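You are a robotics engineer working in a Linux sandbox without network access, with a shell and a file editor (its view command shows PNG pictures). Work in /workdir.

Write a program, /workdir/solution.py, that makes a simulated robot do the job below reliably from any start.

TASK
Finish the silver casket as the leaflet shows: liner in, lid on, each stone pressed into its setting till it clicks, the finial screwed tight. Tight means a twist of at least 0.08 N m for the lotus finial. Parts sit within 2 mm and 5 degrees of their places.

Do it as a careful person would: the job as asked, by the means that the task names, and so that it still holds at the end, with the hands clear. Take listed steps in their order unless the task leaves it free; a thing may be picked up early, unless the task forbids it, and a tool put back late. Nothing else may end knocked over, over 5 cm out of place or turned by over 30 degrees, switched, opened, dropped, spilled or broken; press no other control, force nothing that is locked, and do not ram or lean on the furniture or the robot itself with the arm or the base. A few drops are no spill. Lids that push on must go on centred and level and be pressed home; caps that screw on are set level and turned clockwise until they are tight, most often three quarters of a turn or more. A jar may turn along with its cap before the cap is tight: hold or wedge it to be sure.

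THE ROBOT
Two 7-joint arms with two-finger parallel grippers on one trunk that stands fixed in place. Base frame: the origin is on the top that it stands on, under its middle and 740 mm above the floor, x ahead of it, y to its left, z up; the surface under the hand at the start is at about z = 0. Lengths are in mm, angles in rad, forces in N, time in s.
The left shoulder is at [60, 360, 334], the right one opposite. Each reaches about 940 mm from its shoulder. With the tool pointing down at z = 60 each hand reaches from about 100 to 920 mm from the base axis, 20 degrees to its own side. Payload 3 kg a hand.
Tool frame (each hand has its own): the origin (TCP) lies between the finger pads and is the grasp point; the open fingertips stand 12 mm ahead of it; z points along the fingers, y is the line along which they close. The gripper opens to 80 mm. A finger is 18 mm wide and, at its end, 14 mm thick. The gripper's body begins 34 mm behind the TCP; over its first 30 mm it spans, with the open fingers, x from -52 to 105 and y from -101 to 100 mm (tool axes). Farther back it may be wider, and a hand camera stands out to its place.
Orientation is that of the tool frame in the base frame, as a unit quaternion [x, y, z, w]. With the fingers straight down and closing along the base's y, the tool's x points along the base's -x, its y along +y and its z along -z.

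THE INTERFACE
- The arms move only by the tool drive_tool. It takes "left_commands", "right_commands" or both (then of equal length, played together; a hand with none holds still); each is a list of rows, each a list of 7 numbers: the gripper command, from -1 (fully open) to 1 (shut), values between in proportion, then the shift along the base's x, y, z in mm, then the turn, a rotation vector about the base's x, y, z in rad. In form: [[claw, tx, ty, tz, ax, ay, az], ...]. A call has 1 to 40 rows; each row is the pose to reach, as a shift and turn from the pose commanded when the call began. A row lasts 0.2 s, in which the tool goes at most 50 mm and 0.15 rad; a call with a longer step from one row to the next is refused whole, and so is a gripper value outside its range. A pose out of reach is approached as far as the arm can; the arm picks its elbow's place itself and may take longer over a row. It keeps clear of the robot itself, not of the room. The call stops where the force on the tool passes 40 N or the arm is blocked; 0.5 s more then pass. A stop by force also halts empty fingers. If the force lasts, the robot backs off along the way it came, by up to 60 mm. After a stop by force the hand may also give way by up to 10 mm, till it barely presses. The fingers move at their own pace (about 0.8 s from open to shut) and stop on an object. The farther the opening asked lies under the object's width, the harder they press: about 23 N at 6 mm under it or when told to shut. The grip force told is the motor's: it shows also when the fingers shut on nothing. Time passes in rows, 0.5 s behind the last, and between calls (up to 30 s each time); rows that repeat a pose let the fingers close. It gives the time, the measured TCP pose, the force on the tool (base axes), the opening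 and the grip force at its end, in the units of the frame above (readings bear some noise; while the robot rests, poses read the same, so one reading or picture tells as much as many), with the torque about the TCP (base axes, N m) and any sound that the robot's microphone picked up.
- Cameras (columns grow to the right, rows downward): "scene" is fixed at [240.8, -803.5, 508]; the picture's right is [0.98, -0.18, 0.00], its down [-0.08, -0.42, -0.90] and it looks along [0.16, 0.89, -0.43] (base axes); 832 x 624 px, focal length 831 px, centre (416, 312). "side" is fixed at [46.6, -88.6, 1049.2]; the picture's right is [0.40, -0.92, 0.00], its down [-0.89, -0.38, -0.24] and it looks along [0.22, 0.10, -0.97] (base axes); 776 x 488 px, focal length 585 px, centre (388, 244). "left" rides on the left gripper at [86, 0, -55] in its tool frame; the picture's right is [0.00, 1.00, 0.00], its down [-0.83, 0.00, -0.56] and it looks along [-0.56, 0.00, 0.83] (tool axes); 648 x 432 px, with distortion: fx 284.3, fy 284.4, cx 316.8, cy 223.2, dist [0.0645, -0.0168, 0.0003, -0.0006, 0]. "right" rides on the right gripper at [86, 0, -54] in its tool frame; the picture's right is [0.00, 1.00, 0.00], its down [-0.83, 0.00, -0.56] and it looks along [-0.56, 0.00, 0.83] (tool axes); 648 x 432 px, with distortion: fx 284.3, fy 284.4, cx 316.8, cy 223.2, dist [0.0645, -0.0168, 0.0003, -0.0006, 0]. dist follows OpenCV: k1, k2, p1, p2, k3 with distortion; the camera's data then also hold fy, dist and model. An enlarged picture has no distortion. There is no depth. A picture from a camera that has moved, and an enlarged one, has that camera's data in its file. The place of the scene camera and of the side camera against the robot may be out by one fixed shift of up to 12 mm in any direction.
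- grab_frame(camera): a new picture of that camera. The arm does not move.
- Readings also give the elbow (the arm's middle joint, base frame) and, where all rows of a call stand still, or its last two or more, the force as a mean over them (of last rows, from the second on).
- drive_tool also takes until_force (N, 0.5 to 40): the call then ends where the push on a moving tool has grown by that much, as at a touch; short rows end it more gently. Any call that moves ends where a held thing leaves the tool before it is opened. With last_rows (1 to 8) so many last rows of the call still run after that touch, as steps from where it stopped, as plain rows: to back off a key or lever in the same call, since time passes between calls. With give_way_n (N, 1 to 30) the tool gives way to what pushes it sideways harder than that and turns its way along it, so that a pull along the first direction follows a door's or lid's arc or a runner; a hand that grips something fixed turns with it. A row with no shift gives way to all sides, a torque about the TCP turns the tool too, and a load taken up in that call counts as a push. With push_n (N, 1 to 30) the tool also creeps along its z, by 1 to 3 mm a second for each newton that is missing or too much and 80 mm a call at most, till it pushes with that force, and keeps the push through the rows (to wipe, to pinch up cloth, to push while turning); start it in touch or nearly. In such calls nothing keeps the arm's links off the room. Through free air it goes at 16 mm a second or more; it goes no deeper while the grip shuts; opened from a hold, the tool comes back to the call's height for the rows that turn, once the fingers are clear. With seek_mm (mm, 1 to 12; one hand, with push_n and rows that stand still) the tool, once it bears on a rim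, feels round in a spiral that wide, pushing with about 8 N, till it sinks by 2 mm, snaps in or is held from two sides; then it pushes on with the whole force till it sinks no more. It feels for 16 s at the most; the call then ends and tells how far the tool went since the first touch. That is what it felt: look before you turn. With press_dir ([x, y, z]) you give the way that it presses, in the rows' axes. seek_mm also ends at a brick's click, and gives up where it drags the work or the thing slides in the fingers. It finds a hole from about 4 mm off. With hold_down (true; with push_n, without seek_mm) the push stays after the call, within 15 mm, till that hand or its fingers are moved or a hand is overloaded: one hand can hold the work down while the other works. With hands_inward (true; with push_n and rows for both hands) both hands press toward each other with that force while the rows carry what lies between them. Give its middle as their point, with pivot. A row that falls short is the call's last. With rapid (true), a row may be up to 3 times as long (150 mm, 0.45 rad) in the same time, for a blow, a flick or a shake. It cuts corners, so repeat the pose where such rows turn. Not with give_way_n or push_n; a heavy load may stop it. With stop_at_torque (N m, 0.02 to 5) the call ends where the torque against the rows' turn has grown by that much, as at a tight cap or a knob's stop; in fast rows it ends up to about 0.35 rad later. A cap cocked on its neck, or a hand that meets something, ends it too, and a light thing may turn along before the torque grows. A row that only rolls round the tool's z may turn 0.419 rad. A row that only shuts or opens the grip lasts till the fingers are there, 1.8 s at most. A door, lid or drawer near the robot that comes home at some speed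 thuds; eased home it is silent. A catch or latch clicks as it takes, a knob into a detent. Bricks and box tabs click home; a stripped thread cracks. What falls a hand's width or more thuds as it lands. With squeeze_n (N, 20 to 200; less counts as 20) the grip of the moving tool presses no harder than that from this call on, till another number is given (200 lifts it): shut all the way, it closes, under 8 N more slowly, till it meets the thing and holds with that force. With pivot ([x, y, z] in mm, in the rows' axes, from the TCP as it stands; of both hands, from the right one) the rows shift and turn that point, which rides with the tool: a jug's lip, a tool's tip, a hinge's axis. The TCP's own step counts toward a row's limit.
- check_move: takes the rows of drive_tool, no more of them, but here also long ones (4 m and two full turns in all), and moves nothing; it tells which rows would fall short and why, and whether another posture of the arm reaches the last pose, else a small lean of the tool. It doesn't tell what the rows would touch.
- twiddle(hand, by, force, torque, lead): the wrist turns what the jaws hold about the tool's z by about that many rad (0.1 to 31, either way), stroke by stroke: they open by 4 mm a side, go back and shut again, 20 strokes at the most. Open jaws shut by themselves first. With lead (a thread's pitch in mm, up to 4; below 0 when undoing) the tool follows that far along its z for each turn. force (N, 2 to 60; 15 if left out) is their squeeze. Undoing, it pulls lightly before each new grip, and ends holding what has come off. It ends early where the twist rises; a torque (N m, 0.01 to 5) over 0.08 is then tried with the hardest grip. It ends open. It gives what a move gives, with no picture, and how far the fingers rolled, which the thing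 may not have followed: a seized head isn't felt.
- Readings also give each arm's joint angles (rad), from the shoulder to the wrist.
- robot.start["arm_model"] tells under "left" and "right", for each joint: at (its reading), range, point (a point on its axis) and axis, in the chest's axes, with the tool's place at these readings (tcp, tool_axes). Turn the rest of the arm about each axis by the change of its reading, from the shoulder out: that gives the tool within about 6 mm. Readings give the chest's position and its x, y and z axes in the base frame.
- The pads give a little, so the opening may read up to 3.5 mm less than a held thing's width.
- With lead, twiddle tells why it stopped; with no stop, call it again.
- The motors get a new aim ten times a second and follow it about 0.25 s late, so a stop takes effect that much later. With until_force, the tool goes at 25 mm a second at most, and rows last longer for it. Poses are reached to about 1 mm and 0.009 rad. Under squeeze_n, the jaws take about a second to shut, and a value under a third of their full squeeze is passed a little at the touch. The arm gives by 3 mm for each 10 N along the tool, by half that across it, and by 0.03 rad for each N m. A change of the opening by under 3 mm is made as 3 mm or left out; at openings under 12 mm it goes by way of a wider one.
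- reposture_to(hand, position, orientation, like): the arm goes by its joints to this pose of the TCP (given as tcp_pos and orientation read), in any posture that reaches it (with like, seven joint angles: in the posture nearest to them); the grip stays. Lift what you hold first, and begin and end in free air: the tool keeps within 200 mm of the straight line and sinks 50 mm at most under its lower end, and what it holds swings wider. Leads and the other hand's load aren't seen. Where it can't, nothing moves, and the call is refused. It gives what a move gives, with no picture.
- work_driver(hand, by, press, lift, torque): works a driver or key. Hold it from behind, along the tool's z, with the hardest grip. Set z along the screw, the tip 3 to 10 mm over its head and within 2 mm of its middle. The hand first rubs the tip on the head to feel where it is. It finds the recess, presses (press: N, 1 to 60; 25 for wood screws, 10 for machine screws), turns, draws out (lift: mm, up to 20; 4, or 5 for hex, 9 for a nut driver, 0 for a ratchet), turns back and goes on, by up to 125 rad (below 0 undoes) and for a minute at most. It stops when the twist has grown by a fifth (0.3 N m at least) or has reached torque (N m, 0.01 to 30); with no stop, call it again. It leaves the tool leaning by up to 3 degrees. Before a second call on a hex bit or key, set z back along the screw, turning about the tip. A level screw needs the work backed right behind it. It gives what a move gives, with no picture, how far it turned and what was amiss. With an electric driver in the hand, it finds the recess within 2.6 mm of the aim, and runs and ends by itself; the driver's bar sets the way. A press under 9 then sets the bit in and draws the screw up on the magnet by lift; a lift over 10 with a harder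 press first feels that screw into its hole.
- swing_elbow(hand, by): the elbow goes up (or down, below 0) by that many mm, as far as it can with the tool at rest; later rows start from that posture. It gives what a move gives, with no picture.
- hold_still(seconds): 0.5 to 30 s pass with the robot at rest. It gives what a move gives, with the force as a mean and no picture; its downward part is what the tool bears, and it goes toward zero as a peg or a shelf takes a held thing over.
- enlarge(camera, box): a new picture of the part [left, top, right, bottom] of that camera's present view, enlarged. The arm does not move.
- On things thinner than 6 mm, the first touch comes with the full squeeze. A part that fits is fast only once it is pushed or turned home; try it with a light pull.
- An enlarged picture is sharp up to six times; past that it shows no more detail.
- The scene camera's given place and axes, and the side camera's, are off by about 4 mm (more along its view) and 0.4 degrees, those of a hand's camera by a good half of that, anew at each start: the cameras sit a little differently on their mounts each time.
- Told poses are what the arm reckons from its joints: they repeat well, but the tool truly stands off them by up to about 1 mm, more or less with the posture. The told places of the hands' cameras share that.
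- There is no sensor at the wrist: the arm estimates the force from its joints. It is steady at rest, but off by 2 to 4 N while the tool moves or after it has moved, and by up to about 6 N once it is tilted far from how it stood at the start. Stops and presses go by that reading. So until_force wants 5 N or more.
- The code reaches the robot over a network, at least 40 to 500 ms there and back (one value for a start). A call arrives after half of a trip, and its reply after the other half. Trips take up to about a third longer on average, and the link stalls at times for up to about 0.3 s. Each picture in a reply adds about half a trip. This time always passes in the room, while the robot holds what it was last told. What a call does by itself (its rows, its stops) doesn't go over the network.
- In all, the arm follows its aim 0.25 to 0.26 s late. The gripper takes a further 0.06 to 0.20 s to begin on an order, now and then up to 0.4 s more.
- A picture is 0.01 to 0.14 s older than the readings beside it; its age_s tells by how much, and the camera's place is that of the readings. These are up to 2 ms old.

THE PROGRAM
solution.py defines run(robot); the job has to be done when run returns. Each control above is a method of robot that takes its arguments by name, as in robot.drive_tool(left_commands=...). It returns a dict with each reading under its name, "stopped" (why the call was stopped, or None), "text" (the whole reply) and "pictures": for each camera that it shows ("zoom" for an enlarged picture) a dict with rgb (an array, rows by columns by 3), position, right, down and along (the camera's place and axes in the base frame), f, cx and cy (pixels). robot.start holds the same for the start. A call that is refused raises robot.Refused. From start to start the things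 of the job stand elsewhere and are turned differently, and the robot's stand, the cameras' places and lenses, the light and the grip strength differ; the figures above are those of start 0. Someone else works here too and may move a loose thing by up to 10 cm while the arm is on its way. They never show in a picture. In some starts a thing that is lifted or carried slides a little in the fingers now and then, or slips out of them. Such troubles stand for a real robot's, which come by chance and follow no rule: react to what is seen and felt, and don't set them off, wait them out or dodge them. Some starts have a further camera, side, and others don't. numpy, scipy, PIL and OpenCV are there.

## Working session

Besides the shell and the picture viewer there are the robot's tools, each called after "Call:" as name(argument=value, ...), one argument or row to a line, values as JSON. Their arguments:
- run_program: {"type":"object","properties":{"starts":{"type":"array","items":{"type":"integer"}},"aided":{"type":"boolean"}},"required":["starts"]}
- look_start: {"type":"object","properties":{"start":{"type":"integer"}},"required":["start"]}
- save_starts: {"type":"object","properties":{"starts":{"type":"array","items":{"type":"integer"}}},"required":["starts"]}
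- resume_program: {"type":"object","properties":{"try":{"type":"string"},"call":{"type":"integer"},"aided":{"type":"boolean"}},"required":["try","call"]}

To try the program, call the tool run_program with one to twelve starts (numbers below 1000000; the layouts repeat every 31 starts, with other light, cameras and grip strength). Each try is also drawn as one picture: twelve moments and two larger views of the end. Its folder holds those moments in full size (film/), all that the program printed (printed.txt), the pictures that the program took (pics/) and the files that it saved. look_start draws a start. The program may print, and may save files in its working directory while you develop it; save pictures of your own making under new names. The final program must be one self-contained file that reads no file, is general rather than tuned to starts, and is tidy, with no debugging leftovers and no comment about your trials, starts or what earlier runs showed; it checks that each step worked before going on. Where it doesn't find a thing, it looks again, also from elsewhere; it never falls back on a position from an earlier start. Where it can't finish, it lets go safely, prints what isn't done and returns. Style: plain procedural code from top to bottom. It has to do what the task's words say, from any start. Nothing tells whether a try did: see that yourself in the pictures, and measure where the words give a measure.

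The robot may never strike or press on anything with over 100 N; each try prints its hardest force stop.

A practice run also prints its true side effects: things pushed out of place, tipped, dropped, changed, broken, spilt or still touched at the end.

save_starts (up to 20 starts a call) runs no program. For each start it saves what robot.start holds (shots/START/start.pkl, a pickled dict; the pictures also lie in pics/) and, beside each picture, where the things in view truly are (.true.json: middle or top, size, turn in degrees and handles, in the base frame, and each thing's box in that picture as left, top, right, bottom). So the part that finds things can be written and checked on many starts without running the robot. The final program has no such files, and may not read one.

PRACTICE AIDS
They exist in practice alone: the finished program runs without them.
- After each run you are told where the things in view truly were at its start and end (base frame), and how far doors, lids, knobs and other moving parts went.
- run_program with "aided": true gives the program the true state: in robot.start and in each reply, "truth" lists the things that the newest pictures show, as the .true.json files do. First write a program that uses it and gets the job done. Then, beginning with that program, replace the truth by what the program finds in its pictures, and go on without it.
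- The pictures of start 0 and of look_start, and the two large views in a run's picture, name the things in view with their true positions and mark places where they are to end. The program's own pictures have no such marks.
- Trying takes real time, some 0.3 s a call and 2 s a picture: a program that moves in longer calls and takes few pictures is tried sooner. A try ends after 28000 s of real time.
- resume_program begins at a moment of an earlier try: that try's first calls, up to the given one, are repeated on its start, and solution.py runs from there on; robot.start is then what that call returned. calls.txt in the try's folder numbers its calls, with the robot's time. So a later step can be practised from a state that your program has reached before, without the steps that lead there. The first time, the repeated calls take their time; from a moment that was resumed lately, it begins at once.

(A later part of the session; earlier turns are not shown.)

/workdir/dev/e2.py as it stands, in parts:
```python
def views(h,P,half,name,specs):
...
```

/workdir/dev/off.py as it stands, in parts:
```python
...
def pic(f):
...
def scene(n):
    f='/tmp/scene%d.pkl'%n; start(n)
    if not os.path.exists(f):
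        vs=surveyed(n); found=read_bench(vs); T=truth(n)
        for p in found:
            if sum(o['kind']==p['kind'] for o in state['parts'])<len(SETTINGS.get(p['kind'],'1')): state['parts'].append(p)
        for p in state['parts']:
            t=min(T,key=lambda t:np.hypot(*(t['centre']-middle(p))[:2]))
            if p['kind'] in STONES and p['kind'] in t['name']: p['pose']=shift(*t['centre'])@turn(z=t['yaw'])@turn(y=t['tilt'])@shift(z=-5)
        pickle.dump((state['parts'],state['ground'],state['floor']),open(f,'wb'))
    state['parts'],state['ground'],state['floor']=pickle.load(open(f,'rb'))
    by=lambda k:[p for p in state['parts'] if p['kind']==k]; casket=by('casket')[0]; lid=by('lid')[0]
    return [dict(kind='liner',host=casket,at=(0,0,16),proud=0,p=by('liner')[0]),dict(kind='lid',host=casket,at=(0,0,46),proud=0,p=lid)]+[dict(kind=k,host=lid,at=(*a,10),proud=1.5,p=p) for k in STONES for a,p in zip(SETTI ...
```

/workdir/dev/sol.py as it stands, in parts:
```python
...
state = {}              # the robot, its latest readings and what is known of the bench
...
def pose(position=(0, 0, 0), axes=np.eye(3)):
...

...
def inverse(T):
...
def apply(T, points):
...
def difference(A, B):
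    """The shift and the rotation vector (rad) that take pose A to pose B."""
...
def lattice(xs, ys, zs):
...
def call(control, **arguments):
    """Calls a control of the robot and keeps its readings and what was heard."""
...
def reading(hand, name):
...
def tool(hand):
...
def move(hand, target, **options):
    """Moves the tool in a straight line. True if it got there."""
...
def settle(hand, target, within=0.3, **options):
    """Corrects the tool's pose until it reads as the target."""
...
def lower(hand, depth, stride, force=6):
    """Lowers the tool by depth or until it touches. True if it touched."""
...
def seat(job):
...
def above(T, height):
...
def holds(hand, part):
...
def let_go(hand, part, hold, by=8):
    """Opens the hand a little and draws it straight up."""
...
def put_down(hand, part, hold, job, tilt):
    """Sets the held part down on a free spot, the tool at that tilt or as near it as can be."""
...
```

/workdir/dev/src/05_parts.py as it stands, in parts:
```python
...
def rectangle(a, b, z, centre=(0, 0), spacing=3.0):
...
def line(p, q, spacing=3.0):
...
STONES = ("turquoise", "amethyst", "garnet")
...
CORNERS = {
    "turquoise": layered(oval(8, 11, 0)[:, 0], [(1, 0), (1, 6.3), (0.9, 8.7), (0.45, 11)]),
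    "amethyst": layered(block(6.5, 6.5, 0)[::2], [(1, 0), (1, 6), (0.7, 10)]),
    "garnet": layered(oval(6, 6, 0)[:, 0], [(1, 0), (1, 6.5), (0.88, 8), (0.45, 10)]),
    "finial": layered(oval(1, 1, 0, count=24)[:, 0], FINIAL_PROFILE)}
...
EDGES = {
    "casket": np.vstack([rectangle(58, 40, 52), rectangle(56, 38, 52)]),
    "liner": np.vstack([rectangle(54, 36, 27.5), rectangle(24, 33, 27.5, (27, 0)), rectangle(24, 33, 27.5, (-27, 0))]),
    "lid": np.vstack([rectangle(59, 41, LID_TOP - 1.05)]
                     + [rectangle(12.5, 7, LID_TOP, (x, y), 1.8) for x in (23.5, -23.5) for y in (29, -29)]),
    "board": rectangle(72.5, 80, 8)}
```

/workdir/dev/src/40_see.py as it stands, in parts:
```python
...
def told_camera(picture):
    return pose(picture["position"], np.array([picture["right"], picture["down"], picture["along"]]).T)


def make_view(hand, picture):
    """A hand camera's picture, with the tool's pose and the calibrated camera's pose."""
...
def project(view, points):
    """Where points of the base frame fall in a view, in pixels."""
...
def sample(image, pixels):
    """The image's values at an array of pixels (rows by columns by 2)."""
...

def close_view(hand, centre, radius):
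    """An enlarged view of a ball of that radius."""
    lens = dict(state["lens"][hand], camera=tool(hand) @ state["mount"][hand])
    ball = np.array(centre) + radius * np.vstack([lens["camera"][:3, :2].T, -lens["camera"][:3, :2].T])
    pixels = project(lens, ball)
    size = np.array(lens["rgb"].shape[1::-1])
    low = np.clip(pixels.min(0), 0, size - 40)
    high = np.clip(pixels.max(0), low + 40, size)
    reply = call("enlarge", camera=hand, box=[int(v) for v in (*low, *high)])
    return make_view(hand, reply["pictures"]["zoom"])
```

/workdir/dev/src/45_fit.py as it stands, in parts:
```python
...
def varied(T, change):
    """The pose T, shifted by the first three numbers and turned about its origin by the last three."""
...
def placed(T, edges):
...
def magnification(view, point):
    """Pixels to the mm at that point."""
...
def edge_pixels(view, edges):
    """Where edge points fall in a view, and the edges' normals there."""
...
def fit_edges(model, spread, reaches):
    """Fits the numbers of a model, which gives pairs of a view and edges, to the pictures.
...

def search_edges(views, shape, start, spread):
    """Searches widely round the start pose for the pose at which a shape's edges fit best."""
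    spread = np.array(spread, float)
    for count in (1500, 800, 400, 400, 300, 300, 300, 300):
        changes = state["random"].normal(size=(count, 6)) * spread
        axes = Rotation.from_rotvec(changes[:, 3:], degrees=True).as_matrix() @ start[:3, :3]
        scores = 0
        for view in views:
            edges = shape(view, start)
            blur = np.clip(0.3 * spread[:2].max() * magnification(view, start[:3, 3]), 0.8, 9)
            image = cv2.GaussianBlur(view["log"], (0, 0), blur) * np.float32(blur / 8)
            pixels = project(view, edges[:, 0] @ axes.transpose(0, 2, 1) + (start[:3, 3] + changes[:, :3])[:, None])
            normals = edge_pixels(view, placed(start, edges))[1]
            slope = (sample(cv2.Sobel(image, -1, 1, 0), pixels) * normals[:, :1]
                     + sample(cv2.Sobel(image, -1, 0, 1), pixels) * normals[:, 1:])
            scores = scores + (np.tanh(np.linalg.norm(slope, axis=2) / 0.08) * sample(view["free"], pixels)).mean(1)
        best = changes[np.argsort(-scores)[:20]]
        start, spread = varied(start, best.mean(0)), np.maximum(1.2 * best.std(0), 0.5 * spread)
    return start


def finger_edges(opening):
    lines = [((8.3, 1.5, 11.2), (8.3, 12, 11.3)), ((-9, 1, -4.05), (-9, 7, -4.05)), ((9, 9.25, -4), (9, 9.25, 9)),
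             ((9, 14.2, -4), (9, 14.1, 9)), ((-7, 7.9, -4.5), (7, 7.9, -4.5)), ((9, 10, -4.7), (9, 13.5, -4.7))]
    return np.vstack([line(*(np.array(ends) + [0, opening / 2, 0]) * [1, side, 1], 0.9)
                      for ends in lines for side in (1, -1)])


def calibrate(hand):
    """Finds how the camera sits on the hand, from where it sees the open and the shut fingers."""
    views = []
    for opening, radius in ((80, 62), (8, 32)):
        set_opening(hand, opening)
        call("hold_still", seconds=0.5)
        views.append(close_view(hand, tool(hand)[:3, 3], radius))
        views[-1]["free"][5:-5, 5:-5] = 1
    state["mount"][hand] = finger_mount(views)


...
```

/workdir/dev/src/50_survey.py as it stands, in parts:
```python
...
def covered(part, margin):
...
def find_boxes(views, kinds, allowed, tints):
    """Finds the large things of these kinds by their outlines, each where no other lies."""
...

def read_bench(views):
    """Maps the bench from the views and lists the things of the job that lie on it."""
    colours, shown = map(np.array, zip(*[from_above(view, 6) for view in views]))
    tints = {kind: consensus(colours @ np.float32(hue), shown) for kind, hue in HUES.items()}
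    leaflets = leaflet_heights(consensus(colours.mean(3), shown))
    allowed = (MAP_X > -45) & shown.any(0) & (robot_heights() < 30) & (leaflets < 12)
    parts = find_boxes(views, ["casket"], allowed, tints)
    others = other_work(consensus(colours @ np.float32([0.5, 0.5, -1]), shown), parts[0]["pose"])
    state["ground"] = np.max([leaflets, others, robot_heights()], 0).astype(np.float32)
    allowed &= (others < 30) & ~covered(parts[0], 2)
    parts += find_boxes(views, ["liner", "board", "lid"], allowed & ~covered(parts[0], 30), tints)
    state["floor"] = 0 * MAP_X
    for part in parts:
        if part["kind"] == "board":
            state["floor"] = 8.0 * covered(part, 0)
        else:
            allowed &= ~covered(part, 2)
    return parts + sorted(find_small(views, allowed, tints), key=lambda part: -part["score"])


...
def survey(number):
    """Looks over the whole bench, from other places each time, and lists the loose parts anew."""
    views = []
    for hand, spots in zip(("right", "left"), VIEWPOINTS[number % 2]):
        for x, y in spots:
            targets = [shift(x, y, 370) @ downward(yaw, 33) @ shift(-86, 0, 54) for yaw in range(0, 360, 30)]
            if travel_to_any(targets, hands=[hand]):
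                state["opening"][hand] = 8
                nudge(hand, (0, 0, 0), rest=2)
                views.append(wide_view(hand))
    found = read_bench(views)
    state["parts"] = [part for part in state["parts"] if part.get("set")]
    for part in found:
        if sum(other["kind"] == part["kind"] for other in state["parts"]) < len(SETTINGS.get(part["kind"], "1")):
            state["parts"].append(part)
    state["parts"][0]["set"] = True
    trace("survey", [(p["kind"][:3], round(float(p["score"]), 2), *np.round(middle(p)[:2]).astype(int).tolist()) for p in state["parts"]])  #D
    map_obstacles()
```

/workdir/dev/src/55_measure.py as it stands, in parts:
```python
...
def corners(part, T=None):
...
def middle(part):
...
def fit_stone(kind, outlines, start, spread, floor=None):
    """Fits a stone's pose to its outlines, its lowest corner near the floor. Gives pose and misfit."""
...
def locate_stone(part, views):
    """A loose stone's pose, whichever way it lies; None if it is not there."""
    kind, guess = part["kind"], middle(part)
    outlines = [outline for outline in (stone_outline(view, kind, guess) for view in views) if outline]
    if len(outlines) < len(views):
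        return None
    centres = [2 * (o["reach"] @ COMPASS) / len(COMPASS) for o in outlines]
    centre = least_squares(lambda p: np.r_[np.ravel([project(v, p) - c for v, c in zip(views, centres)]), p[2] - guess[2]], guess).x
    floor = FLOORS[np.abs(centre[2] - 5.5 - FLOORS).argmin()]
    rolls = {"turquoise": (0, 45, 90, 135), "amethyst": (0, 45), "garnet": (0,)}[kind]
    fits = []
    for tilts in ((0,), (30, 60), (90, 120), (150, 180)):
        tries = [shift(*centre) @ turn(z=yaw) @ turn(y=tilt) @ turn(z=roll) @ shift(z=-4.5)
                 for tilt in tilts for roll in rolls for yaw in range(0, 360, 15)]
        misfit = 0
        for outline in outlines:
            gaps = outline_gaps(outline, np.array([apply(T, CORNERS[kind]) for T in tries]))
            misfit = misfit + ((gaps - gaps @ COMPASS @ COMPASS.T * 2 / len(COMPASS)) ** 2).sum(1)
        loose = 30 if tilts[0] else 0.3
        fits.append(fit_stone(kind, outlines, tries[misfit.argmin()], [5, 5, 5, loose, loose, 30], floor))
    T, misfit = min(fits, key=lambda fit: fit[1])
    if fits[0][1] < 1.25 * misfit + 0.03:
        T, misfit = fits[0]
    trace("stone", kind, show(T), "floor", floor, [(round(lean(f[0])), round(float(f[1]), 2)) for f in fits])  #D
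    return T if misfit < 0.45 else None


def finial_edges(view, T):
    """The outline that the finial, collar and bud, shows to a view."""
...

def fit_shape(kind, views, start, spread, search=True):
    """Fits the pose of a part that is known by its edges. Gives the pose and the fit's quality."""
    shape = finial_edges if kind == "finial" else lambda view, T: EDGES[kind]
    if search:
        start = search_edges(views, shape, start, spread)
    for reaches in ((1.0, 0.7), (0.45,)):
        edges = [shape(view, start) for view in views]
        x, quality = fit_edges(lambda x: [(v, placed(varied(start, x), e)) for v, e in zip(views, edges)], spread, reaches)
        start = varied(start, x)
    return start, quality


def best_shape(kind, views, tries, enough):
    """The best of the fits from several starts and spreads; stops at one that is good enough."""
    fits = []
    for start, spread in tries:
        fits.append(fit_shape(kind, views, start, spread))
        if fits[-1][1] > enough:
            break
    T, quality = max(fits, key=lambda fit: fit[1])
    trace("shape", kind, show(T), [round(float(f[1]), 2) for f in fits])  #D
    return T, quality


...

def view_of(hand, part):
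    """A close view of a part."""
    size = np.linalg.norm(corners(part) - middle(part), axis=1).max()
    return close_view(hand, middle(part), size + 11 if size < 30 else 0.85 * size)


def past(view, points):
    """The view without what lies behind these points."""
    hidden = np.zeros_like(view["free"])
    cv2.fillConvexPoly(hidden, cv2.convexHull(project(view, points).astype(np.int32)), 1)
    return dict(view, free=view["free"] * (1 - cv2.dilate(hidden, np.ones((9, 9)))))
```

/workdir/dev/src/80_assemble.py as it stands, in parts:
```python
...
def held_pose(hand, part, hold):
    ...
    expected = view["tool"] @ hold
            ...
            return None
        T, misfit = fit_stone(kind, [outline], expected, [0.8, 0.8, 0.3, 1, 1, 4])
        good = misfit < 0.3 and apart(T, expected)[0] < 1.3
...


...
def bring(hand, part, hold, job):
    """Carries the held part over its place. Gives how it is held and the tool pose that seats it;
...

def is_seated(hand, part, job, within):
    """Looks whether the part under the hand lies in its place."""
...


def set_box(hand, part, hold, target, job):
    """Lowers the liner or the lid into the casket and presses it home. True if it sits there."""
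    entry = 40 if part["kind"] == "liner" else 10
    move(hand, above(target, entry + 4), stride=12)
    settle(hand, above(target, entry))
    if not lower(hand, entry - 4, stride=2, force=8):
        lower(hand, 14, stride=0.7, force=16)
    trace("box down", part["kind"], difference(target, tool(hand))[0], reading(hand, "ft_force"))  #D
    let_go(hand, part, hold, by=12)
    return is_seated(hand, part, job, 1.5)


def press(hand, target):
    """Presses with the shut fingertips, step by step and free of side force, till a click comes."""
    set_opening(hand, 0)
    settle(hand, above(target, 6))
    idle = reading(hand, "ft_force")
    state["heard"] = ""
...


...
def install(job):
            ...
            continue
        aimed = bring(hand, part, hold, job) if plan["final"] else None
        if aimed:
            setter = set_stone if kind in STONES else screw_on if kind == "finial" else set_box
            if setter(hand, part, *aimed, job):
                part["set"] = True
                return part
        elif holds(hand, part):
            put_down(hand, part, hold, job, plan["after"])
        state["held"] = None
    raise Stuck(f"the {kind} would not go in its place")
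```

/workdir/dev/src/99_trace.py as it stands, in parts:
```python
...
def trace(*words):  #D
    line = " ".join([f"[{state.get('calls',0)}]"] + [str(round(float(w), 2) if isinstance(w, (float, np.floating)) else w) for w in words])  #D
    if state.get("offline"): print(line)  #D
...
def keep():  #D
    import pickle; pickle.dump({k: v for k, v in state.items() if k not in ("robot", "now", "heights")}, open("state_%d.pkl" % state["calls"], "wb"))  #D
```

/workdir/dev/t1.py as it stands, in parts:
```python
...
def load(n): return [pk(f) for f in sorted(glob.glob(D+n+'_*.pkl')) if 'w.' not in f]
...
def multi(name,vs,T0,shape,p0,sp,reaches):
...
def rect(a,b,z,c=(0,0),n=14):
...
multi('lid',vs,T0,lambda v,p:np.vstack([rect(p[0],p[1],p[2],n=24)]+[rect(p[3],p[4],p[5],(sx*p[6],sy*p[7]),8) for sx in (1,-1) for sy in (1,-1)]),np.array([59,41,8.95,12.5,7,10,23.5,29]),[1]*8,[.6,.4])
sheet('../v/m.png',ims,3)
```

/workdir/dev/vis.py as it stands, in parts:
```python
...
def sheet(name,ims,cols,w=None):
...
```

View /workdir/v/m.png

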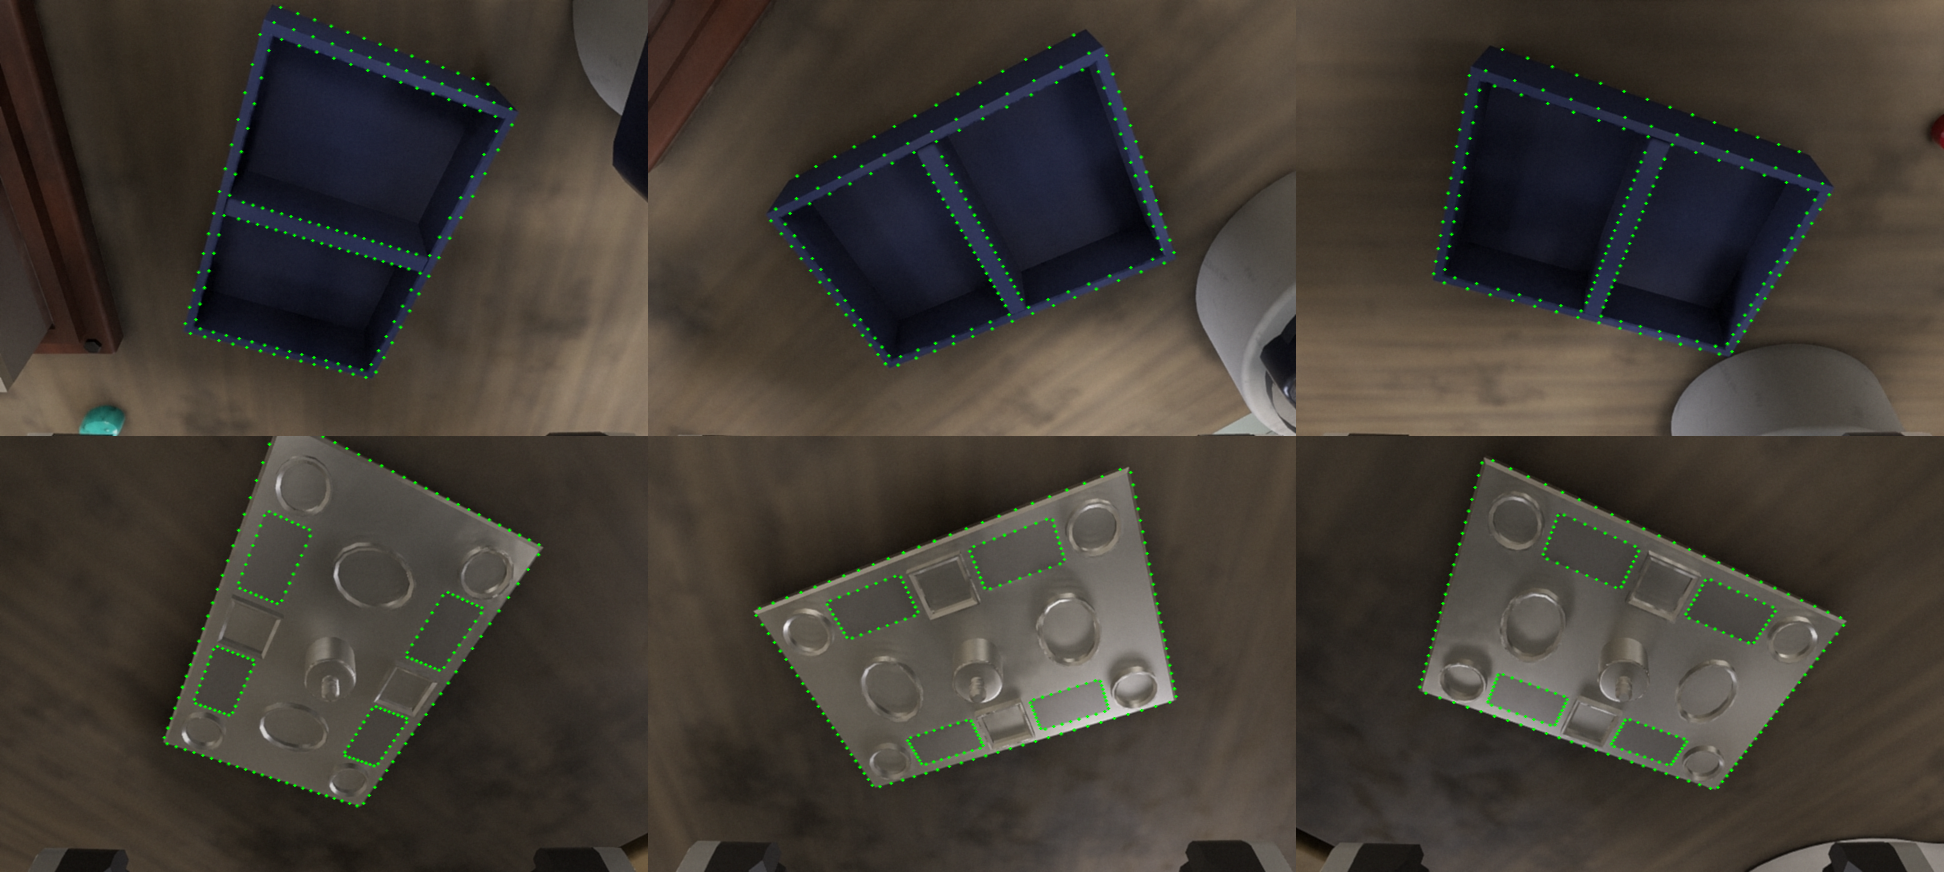

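```bash
cd /workdir/dev; cat >> t1.py <<'E'
k={id(v):((apply(inverse(T0),v['camera'][:3,3])-rect(59,41,0,n=24)[:,0])*np.cross(rect(59,41,0,n=24)[:,1],[0,0,1])).sum(1)>15 for v in vs}
multi('lid',vs,T0,lambda v,p:np.vstack([rect(59,41,p[0],n=24)[~k[id(v)]],rect(59,41,p[1],n=24)[k[id(v)]],rect(59,41,p[2],n=24)[k[id(v)]]]+[rect(12.45,6.95,p[3],(sx*23.45,sy*28.95),8) for sx in (1,-1) for sy in (1,-1)]),np.array([8.6,8.9,6,9.6]),[1]*4,[.6,.4])
E
python3 t1.py | tail -1
python3 - <<'E'
s=open('src/05_parts.py').read()
s=s.replace('''np.vstack([rectangle(54, 36, 27.5), rectangle(24, 33, 27.5, (27, 0)), rectangle(24, 33, 27.5, (-27, 0))])''','''np.vstack([rectangle(54, 36, 27), rectangle(51, 33, 27)] + [line((x, -31, 27.5), (x, 31, 27.5), 2) for x in (3, -3)])''')
s=s.replace('''    "board": rectangle(72.5, 80, 8)}
''','''    "board": rectangle(72.5, 80, 8)}
SKIRTS = {"casket": rectangle(58, 40, 52), "liner": rectangle(54, 36, 2.4), "lid": rectangle(59, 41, 6)}   # seen from outside only
''').replace('SKIRTS = {"casket": rectangle(58, 40, 52), ','SKIRTS = {')
open('src/05_parts.py','w').write(s)

s=open('src/45_fit.py').read()
a=s.index('def search_edges'); b=s.index('def finger_edges')
s=s[:a]+'''def edge_scores(views, shape, start, changes, blur):
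    """How well a shape's edges fit the views, blurred by so many mm, at each change of the start pose."""
    axes = Rotation.from_rotvec(changes[:, 3:], degrees=True).as_matrix() @ start[:3, :3]
    scores = 0
    for view in views:
        edges = shape(view, start)
        sigma = np.clip(blur * magnification(view, start[:3, 3]), 0.8, 9)
        image = cv2.GaussianBlur(view["log"], (0, 0), sigma) * np.float32(sigma / 8)
        pixels = project(view, edges[:, 0] @ axes.transpose(0, 2, 1) + (start[:3, 3] + changes[:, :3])[:, None])
        normals = edge_pixels(view, placed(start, edges))[1]
        slope = (sample(cv2.Sobel(image, -1, 1, 0), pixels) * normals[:, :1]
                 + sample(cv2.Sobel(image, -1, 0, 1), pixels) * normals[:, 1:])
        shown = sample(view["free"], project(view, apply(start, edges[:, :1]))[:, 0]) if False else sample(view["free"], pixels)
        scores = scores + (np.tanh(np.linalg.norm(slope, axis=2) / 0.06) * shown).mean(1)
    return scores


def search_edges(views, shape, start, spread):
    """Searches widely round the start pose for the pose at which a shape's edges fit best."""
    spread = np.array(spread, float)
    for count in (1500, 800, 400, 400, 300, 300, 300):
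        changes = state["random"].normal(size=(count, 6)) * spread
        best = changes[np.argsort(-edge_scores(views, shape, start, changes, 0.3 * spread[:2].max()))[:20]]
        start, spread = varied(start, best.mean(0)), np.maximum(1.2 * best.std(0), 0.5 * spread)
    return start


def slide_edges(views, shape, start):
    """Tries all small level shifts of a pose, for a fit may have caught the edge next to the right one."""
    steps = np.arange(-18, 19) * 0.35
    changes = np.pad(lattice(steps, steps, [0]), ((0, 0), (0, 3)))
    return varied(start, changes[edge_scores(views, shape, start, changes, 0.2).argmax()])


'''+s[b:]
s=s.replace('''        shown = sample(view["free"], project(view, apply(start, edges[:, :1]))[:, 0]) if False else sample(view["free"], pixels)
        scores = scores + (np.tanh(np.linalg.norm(slope, axis=2) / 0.06) * shown).mean(1)''','''        scores = scores + (np.tanh(np.linalg.norm(slope, axis=2) / 0.06) * sample(view["free"], pixels)).mean(1)''')
s=s.replace('''    for opening, radius in ((80, 62), (8, 32)):''','''    for opening in (80, 8):''').replace('close_view(hand, tool(hand)[:3, 3], radius)','close_view(hand, apply(tool(hand), finger_edges(opening)[:, 0]), 9)')
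open('src/45_fit.py','w').write(s)

s=open('src/40_see.py').read()
a=s.index('def close_view')
s=s[:a]+'''def close_view(hand, points, margin):
    """An enlarged view of the points, with a margin round them."""
    lens = dict(state["lens"][hand], camera=tool(hand) @ state["mount"][hand])
    sideways = margin * np.vstack([lens["camera"][:3, :2].T, -lens["camera"][:3, :2].T])
    pixels = project(lens, points[:, None] + sideways).reshape(-1, 2)
    size = np.array(lens["rgb"].shape[1::-1])
    low = np.clip(pixels.min(0), 0, size - 40)
    high = np.clip(pixels.max(0), low + 40, size)
    reply = call("enlarge", camera=hand, box=[int(v) for v in (*low, *high)])
    return make_view(hand, reply["pictures"]["zoom"])


'''
open('src/40_see.py','w').write(s)

s=open('src/55_measure.py').read()
a=s.index('def fit_shape'); b=s.index('def best_shape')
s=s[:a]+'''def visible_edges(kind, view, T):
    if kind == "finial":
        return finial_edges(view, T)
    skirt = SKIRTS.get(kind, EDGES[kind][:0])
    outward = ((apply(inverse(T), view["camera"][:3, 3]) - skirt[:, 0]) * np.cross(skirt[:, 1], (0, 0, 1))).sum(1)
    return np.vstack([EDGES[kind], skirt[outward > 12]])


def fit_shape(kind, views, start, spread):
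    """Fits the pose of a part that is known by its edges. Gives the pose and the fit's quality."""
    def shape(view, T):
        return visible_edges(kind, view, T)

    dump("shape", kind, views, start, spread)  #D
    start = search_edges(views, shape, start, spread)
    for reaches in ((1.0,), (0.8,), (0.6, 0.4)):
        if reaches[0] < 1:
            start = slide_edges(views, shape, start)
        edges = [shape(view, start) for view in views]
        x, quality = fit_edges(lambda x: [(v, placed(varied(start, x), e)) for v, e in zip(views, edges)], spread, reaches)
        start = varied(start, x)
    return start, quality


'''+s[b:]
a=s.index('def view_of'); b=s.index('def past')
s=s[:a]+'''def view_of(hand, part):
    """A close view of a part."""
    points = apply(part["pose"], EDGES["casket"][:, 0]) if part["kind"] == "casket" else corners(part)
    return close_view(hand, points, 12 if part["kind"] in CORNERS else 8)


'''+s[b:]
s=s.replace('''    kind, guess = part["kind"], middle(part)
''','''    kind, guess = part["kind"], middle(part)
    dump("stone", kind, views, part["pose"], None)  #D
''')
open('src/55_measure.py','w').write(s)

s=open('src/50_survey.py').read()
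s=s.replace('''def read_bench(views):
    """Maps the bench from the views and lists the things of the job that lie on it."""''','''def read_bench(views, done):
    """Maps the bench from the views and lists the things of the job, those done with first."""''')
s=s.replace('''    parts = find_boxes(views, ["casket"], allowed, tints)
''','''    parts = done or find_boxes(views, ["casket"], allowed, tints)
    if not parts:
        return []
    parts[0]["set"] = True
''')
s=s.replace('''    parts += find_boxes(views, ["liner", "board", "lid"], allowed & ~covered(parts[0], 30), tints)''','''    missing = [kind for kind in ("liner", "board", "lid") if kind not in [part["kind"] for part in parts]]
    parts = parts + find_boxes(views, missing, allowed & ~covered(parts[0], 30), tints)''')
s=s.replace('''    found = read_bench(views)
    state["parts"] = [part for part in state["parts"] if part.get("set")]
''','''    found = read_bench(views, [part for part in state["parts"] if part.get("set")])
    state["parts"] = []
''').replace('''    state["parts"][0]["set"] = True
''','')
open('src/50_survey.py','w').write(s)

s=open('src/80_assemble.py').read()
a=s.index('def is_seated'); b=s.index('def press')
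s=s[:a]+'''def set_box(hand, part, hold, target, job):
    """Lowers the liner or the lid into the casket and presses it home. True if it went all the
    way down; if not, the hand keeps it."""
    entry = 40 if part["kind"] == "liner" else 10
    move(hand, above(target, entry + 4), stride=12)
    settle(hand, above(target, entry))
    if not lower(hand, entry - 3, stride=2, force=9):
        lower(hand, 12, stride=0.6, force=16)
    trace("box down", part["kind"], difference(target, tool(hand))[0], reading(hand, "ft_force"))  #D
    if tool(hand)[2, 3] > target[2, 3] + 1.8 or not holds(hand, part):
        return False
    let_go(hand, part, hold, by=12)
    part["pose"] = seat(job)
    return True


'''+s[b:]
s=s.replace('''        T, misfit = fit_stone(''','''        dump("held", kind, [view], expected, None)  #D
        T, misfit = fit_stone(''')
s=s.replace('''        aimed = bring(hand, part, hold, job) if plan["final"] else None
        if aimed:
            setter = set_stone if kind in STONES else screw_on if kind == "finial" else set_box
            if setter(hand, part, *aimed, job):
                part["set"] = True
                return part
        elif holds(hand, part):
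            put_down(hand, part, hold, job, plan["after"])
        state["held"] = None
''','''        setter = set_stone if kind in STONES else screw_on if kind == "finial" else set_box
        for _ in range(3 if plan["final"] else 0):
            aimed = state["held"] and bring(hand, part, hold, job)
            if not aimed:
                break
            if setter(hand, part, *aimed, job):
                part["set"] = True
                return part
        if state["held"] and holds(hand, part):
            put_down(hand, part, hold, job, plan["after"])
        state["held"] = None
''')
open('src/80_assemble.py','w').write(s)
s=open('src/99_trace.py').read()
s=s.replace('''[f"[{state.get('calls',0)}]"]''','''[f"[{state.get('now',{}).get('time_s',0):.0f}]"]''')
s+='''def dump(tag, kind, views, start, spread):  #D
    if state.get("offline") or state.get("dumped") is views[-1]["rgb"]: return  #D
    import pickle; state["dumped"] = views[-1]["rgb"]; state["dumps"] = state.get("dumps", 0) + 1  #D
    pickle.dump((kind, [{k: v for k, v in view.items() if k != "log"} for view in views], start, spread, state.get("truth")), open("fit_%04d_%03d_%s_%s.pkl" % (state["now"]["time_s"], state["dumps"], tag, kind), "wb"))  #D
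'''
s=s.replace('state["calls"], "wb"','state["now"]["time_s"], "wb"')
open('src/99_trace.py','w').write(s)
E
sed -i 's/read_bench(vs)/read_bench(vs,[])/' off.py t_survey.py
cat >> off.py <<'E'
def fit(f):
    kind,vs,T,sp,tr=pickle.load(open(f,'rb'))
    for v in vs: v['log']=np.log(cv2.GaussianBlur(np.asarray(v['rgb'],np.float32),(0,0),.8)+12)
    return kind,vs,T,sp,tr
E
./build.sh; cat > t2.py <<'E'
from off import *
ims=[]
for n,c in ((0,'scene'),(1,'scene'),(3,'scene'),(10,'scene'),(30,'scene'),(2,'scene'),(4,'scene'),(5,'scene'),(6,'scene'),(7,'scene'),(8,'scene'),(9,'scene')):
    p=pic('/workdir/shots/%d/pics/000_%s'%(n,c)); v=dict(p,camera=told_camera(p)); u=project(v,np.array([20,0,70.])); r=110*v['f']/np.linalg.norm(v['camera'][:3,3])
    if not(0<u[0]<p['rgb'].shape[1] and 0<u[1]<p['rgb'].shape[0]): continue
    im=cv2.resize(cv2.getRectSubPix(p['rgb'][:,:,::-1].copy(),(int(2*r),int(2*r)),tuple(u)),(480,480),interpolation=cv2.INTER_CUBIC); cv2.putText(im,'%d %s'%(n,np.round(p['position'])),(5,15),0,.5,(0,255,255)); ims.append(im)
sheet('../v/m.png',ims[:8],4)
E
python3 t2.py
```

```text
lid [ 0.03  0.16 -0.  ] [8.34 8.18 5.25 9.43] 0.6766507828454731
```

View /workdir/v/m.png

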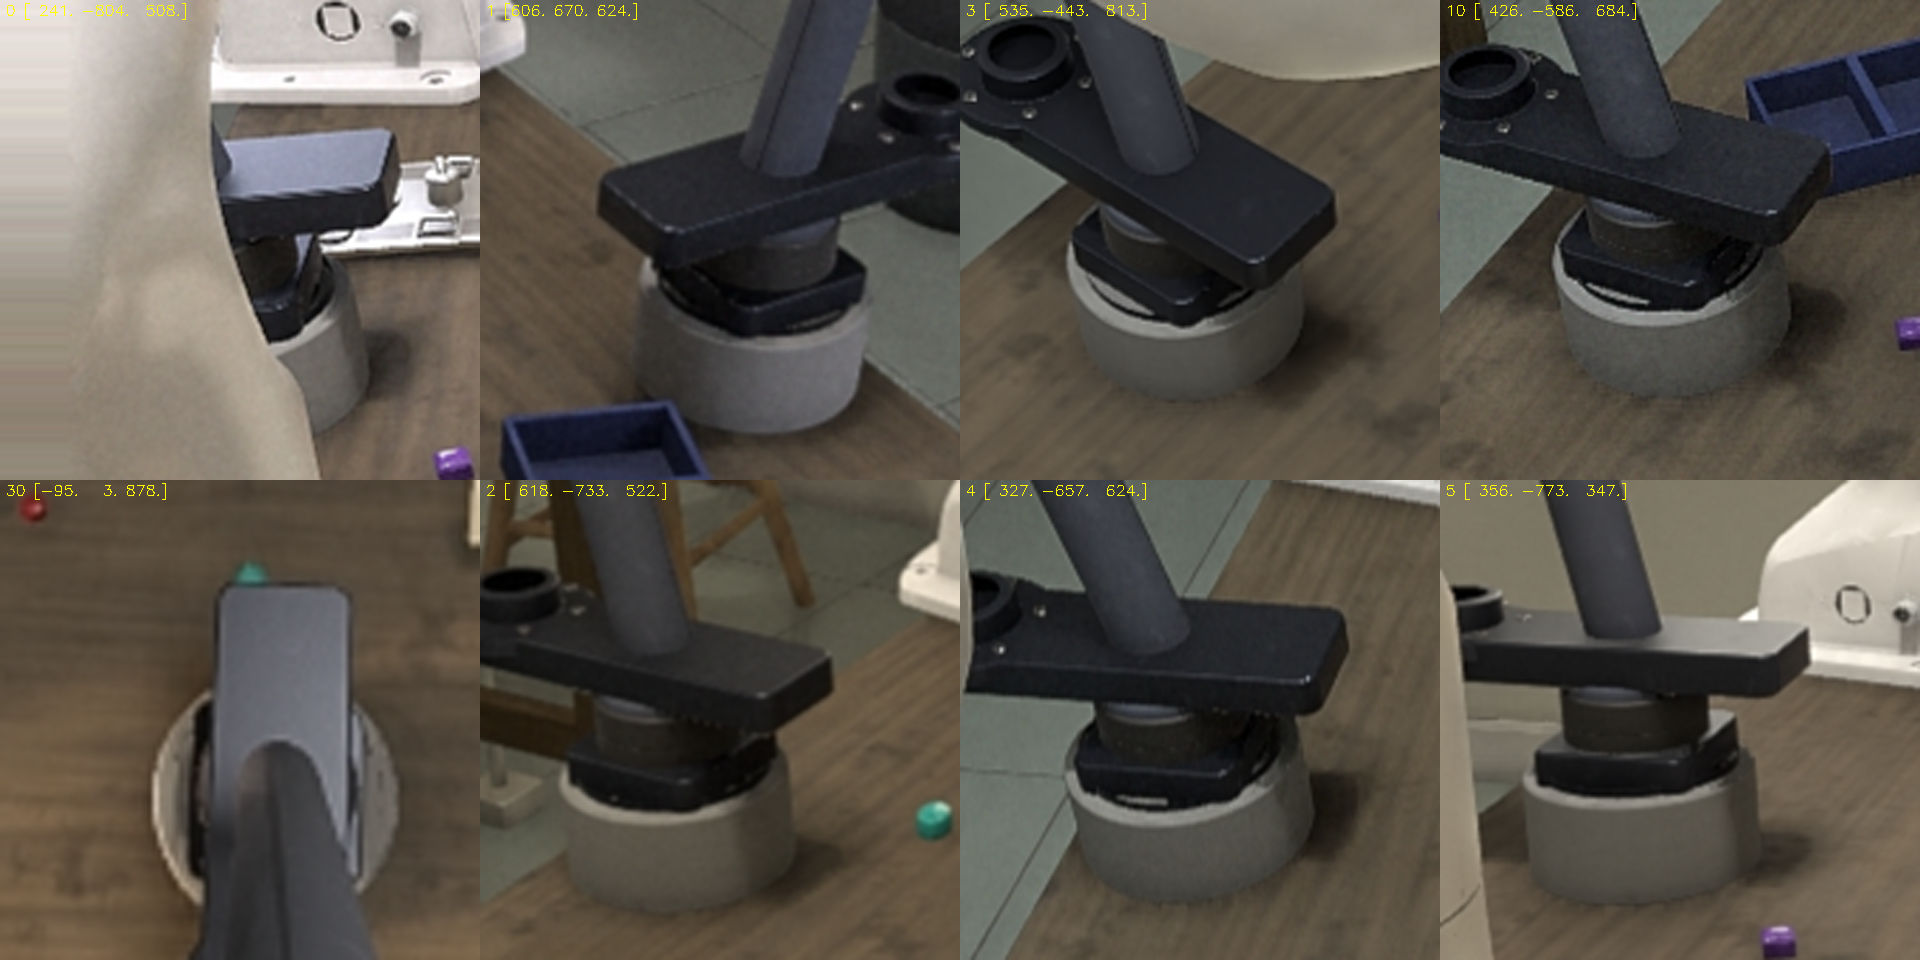

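Call:
run_program(
  starts=[1],
  aided=true,
)

```text
start 1: the program ran to its end; ended at 944 s after 1018 calls; force stops 0; side effects: none; picture: runs/015_start1/film.png
truly, at the start (base frame, mm): velvet liner middle [119.0, 74.0, 14.0], turned -109.0 degrees; casket lid middle [261.0, 318.0, 16.0], turned 21.0 degrees; oval turquoise middle [225.0, 191.0, 6.0], turned 123.0 degrees; oval turquoise middle [403.0, -29.0, 6.0], turned 19.0 degrees; square amethyst middle [360.0, -12.0, 5.0], turned -127.0 degrees; square amethyst middle [202.0, -249.0, 5.0], turned 152.0 degrees; round garnet middle [171.0, -158.0, 5.0], turned -102.0 degrees; round garnet middle [100.0, -200.0, 5.0], turned -137.0 degrees; round garnet middle [145.0, -34.0, 5.0], turned -135.0 degrees; round garnet middle [275.0, 160.0, 5.0], turned -81.0 degrees; lotus finial middle [122.0, -83.0, 11.0], turned -52.0 degrees; leaflet middle [587.0, 121.0, 133.0], turned -86.0 degrees; teal-stone link middle [353.0, -342.0, 25.0], turned -90.0 degrees; silver casket middle [263.0, 60.0, 32.0], turned -90.0 degrees; sorting board middle [283.0, -125.0, 4.0], turned -90.0 degrees; teal-stone link middle [293.0, -342.0, 25.0], turned -90.0 degrees
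truly, at the end (base frame, mm): velvet liner middle [264.0, 61.0, 30.0], turned -90.0 degrees; casket lid middle [261.0, 318.0, 16.0], turned 21.0 degrees; oval turquoise middle [225.0, 191.0, 6.0], turned 123.0 degrees; oval turquoise middle [403.0, -29.0, 6.0], turned 19.0 degrees; square amethyst middle [360.0, -12.0, 5.0], turned -127.0 degrees; square amethyst middle [202.0, -249.0, 5.0], turned 152.0 degrees; round garnet middle [171.0, -158.0, 5.0], turned -102.0 degrees; round garnet middle [100.0, -200.0, 5.0], turned -137.0 degrees; round garnet middle [145.0, -34.0, 5.0], turned -135.0 degrees; round garnet middle [275.0, 160.0, 5.0], turned -81.0 degrees; lotus finial middle [122.0, -83.0, 11.0], turned -52.0 degrees; leaflet middle [587.0, 121.0, 133.0], turned -86.0 degrees
Not done: the lid would not go in its place
```

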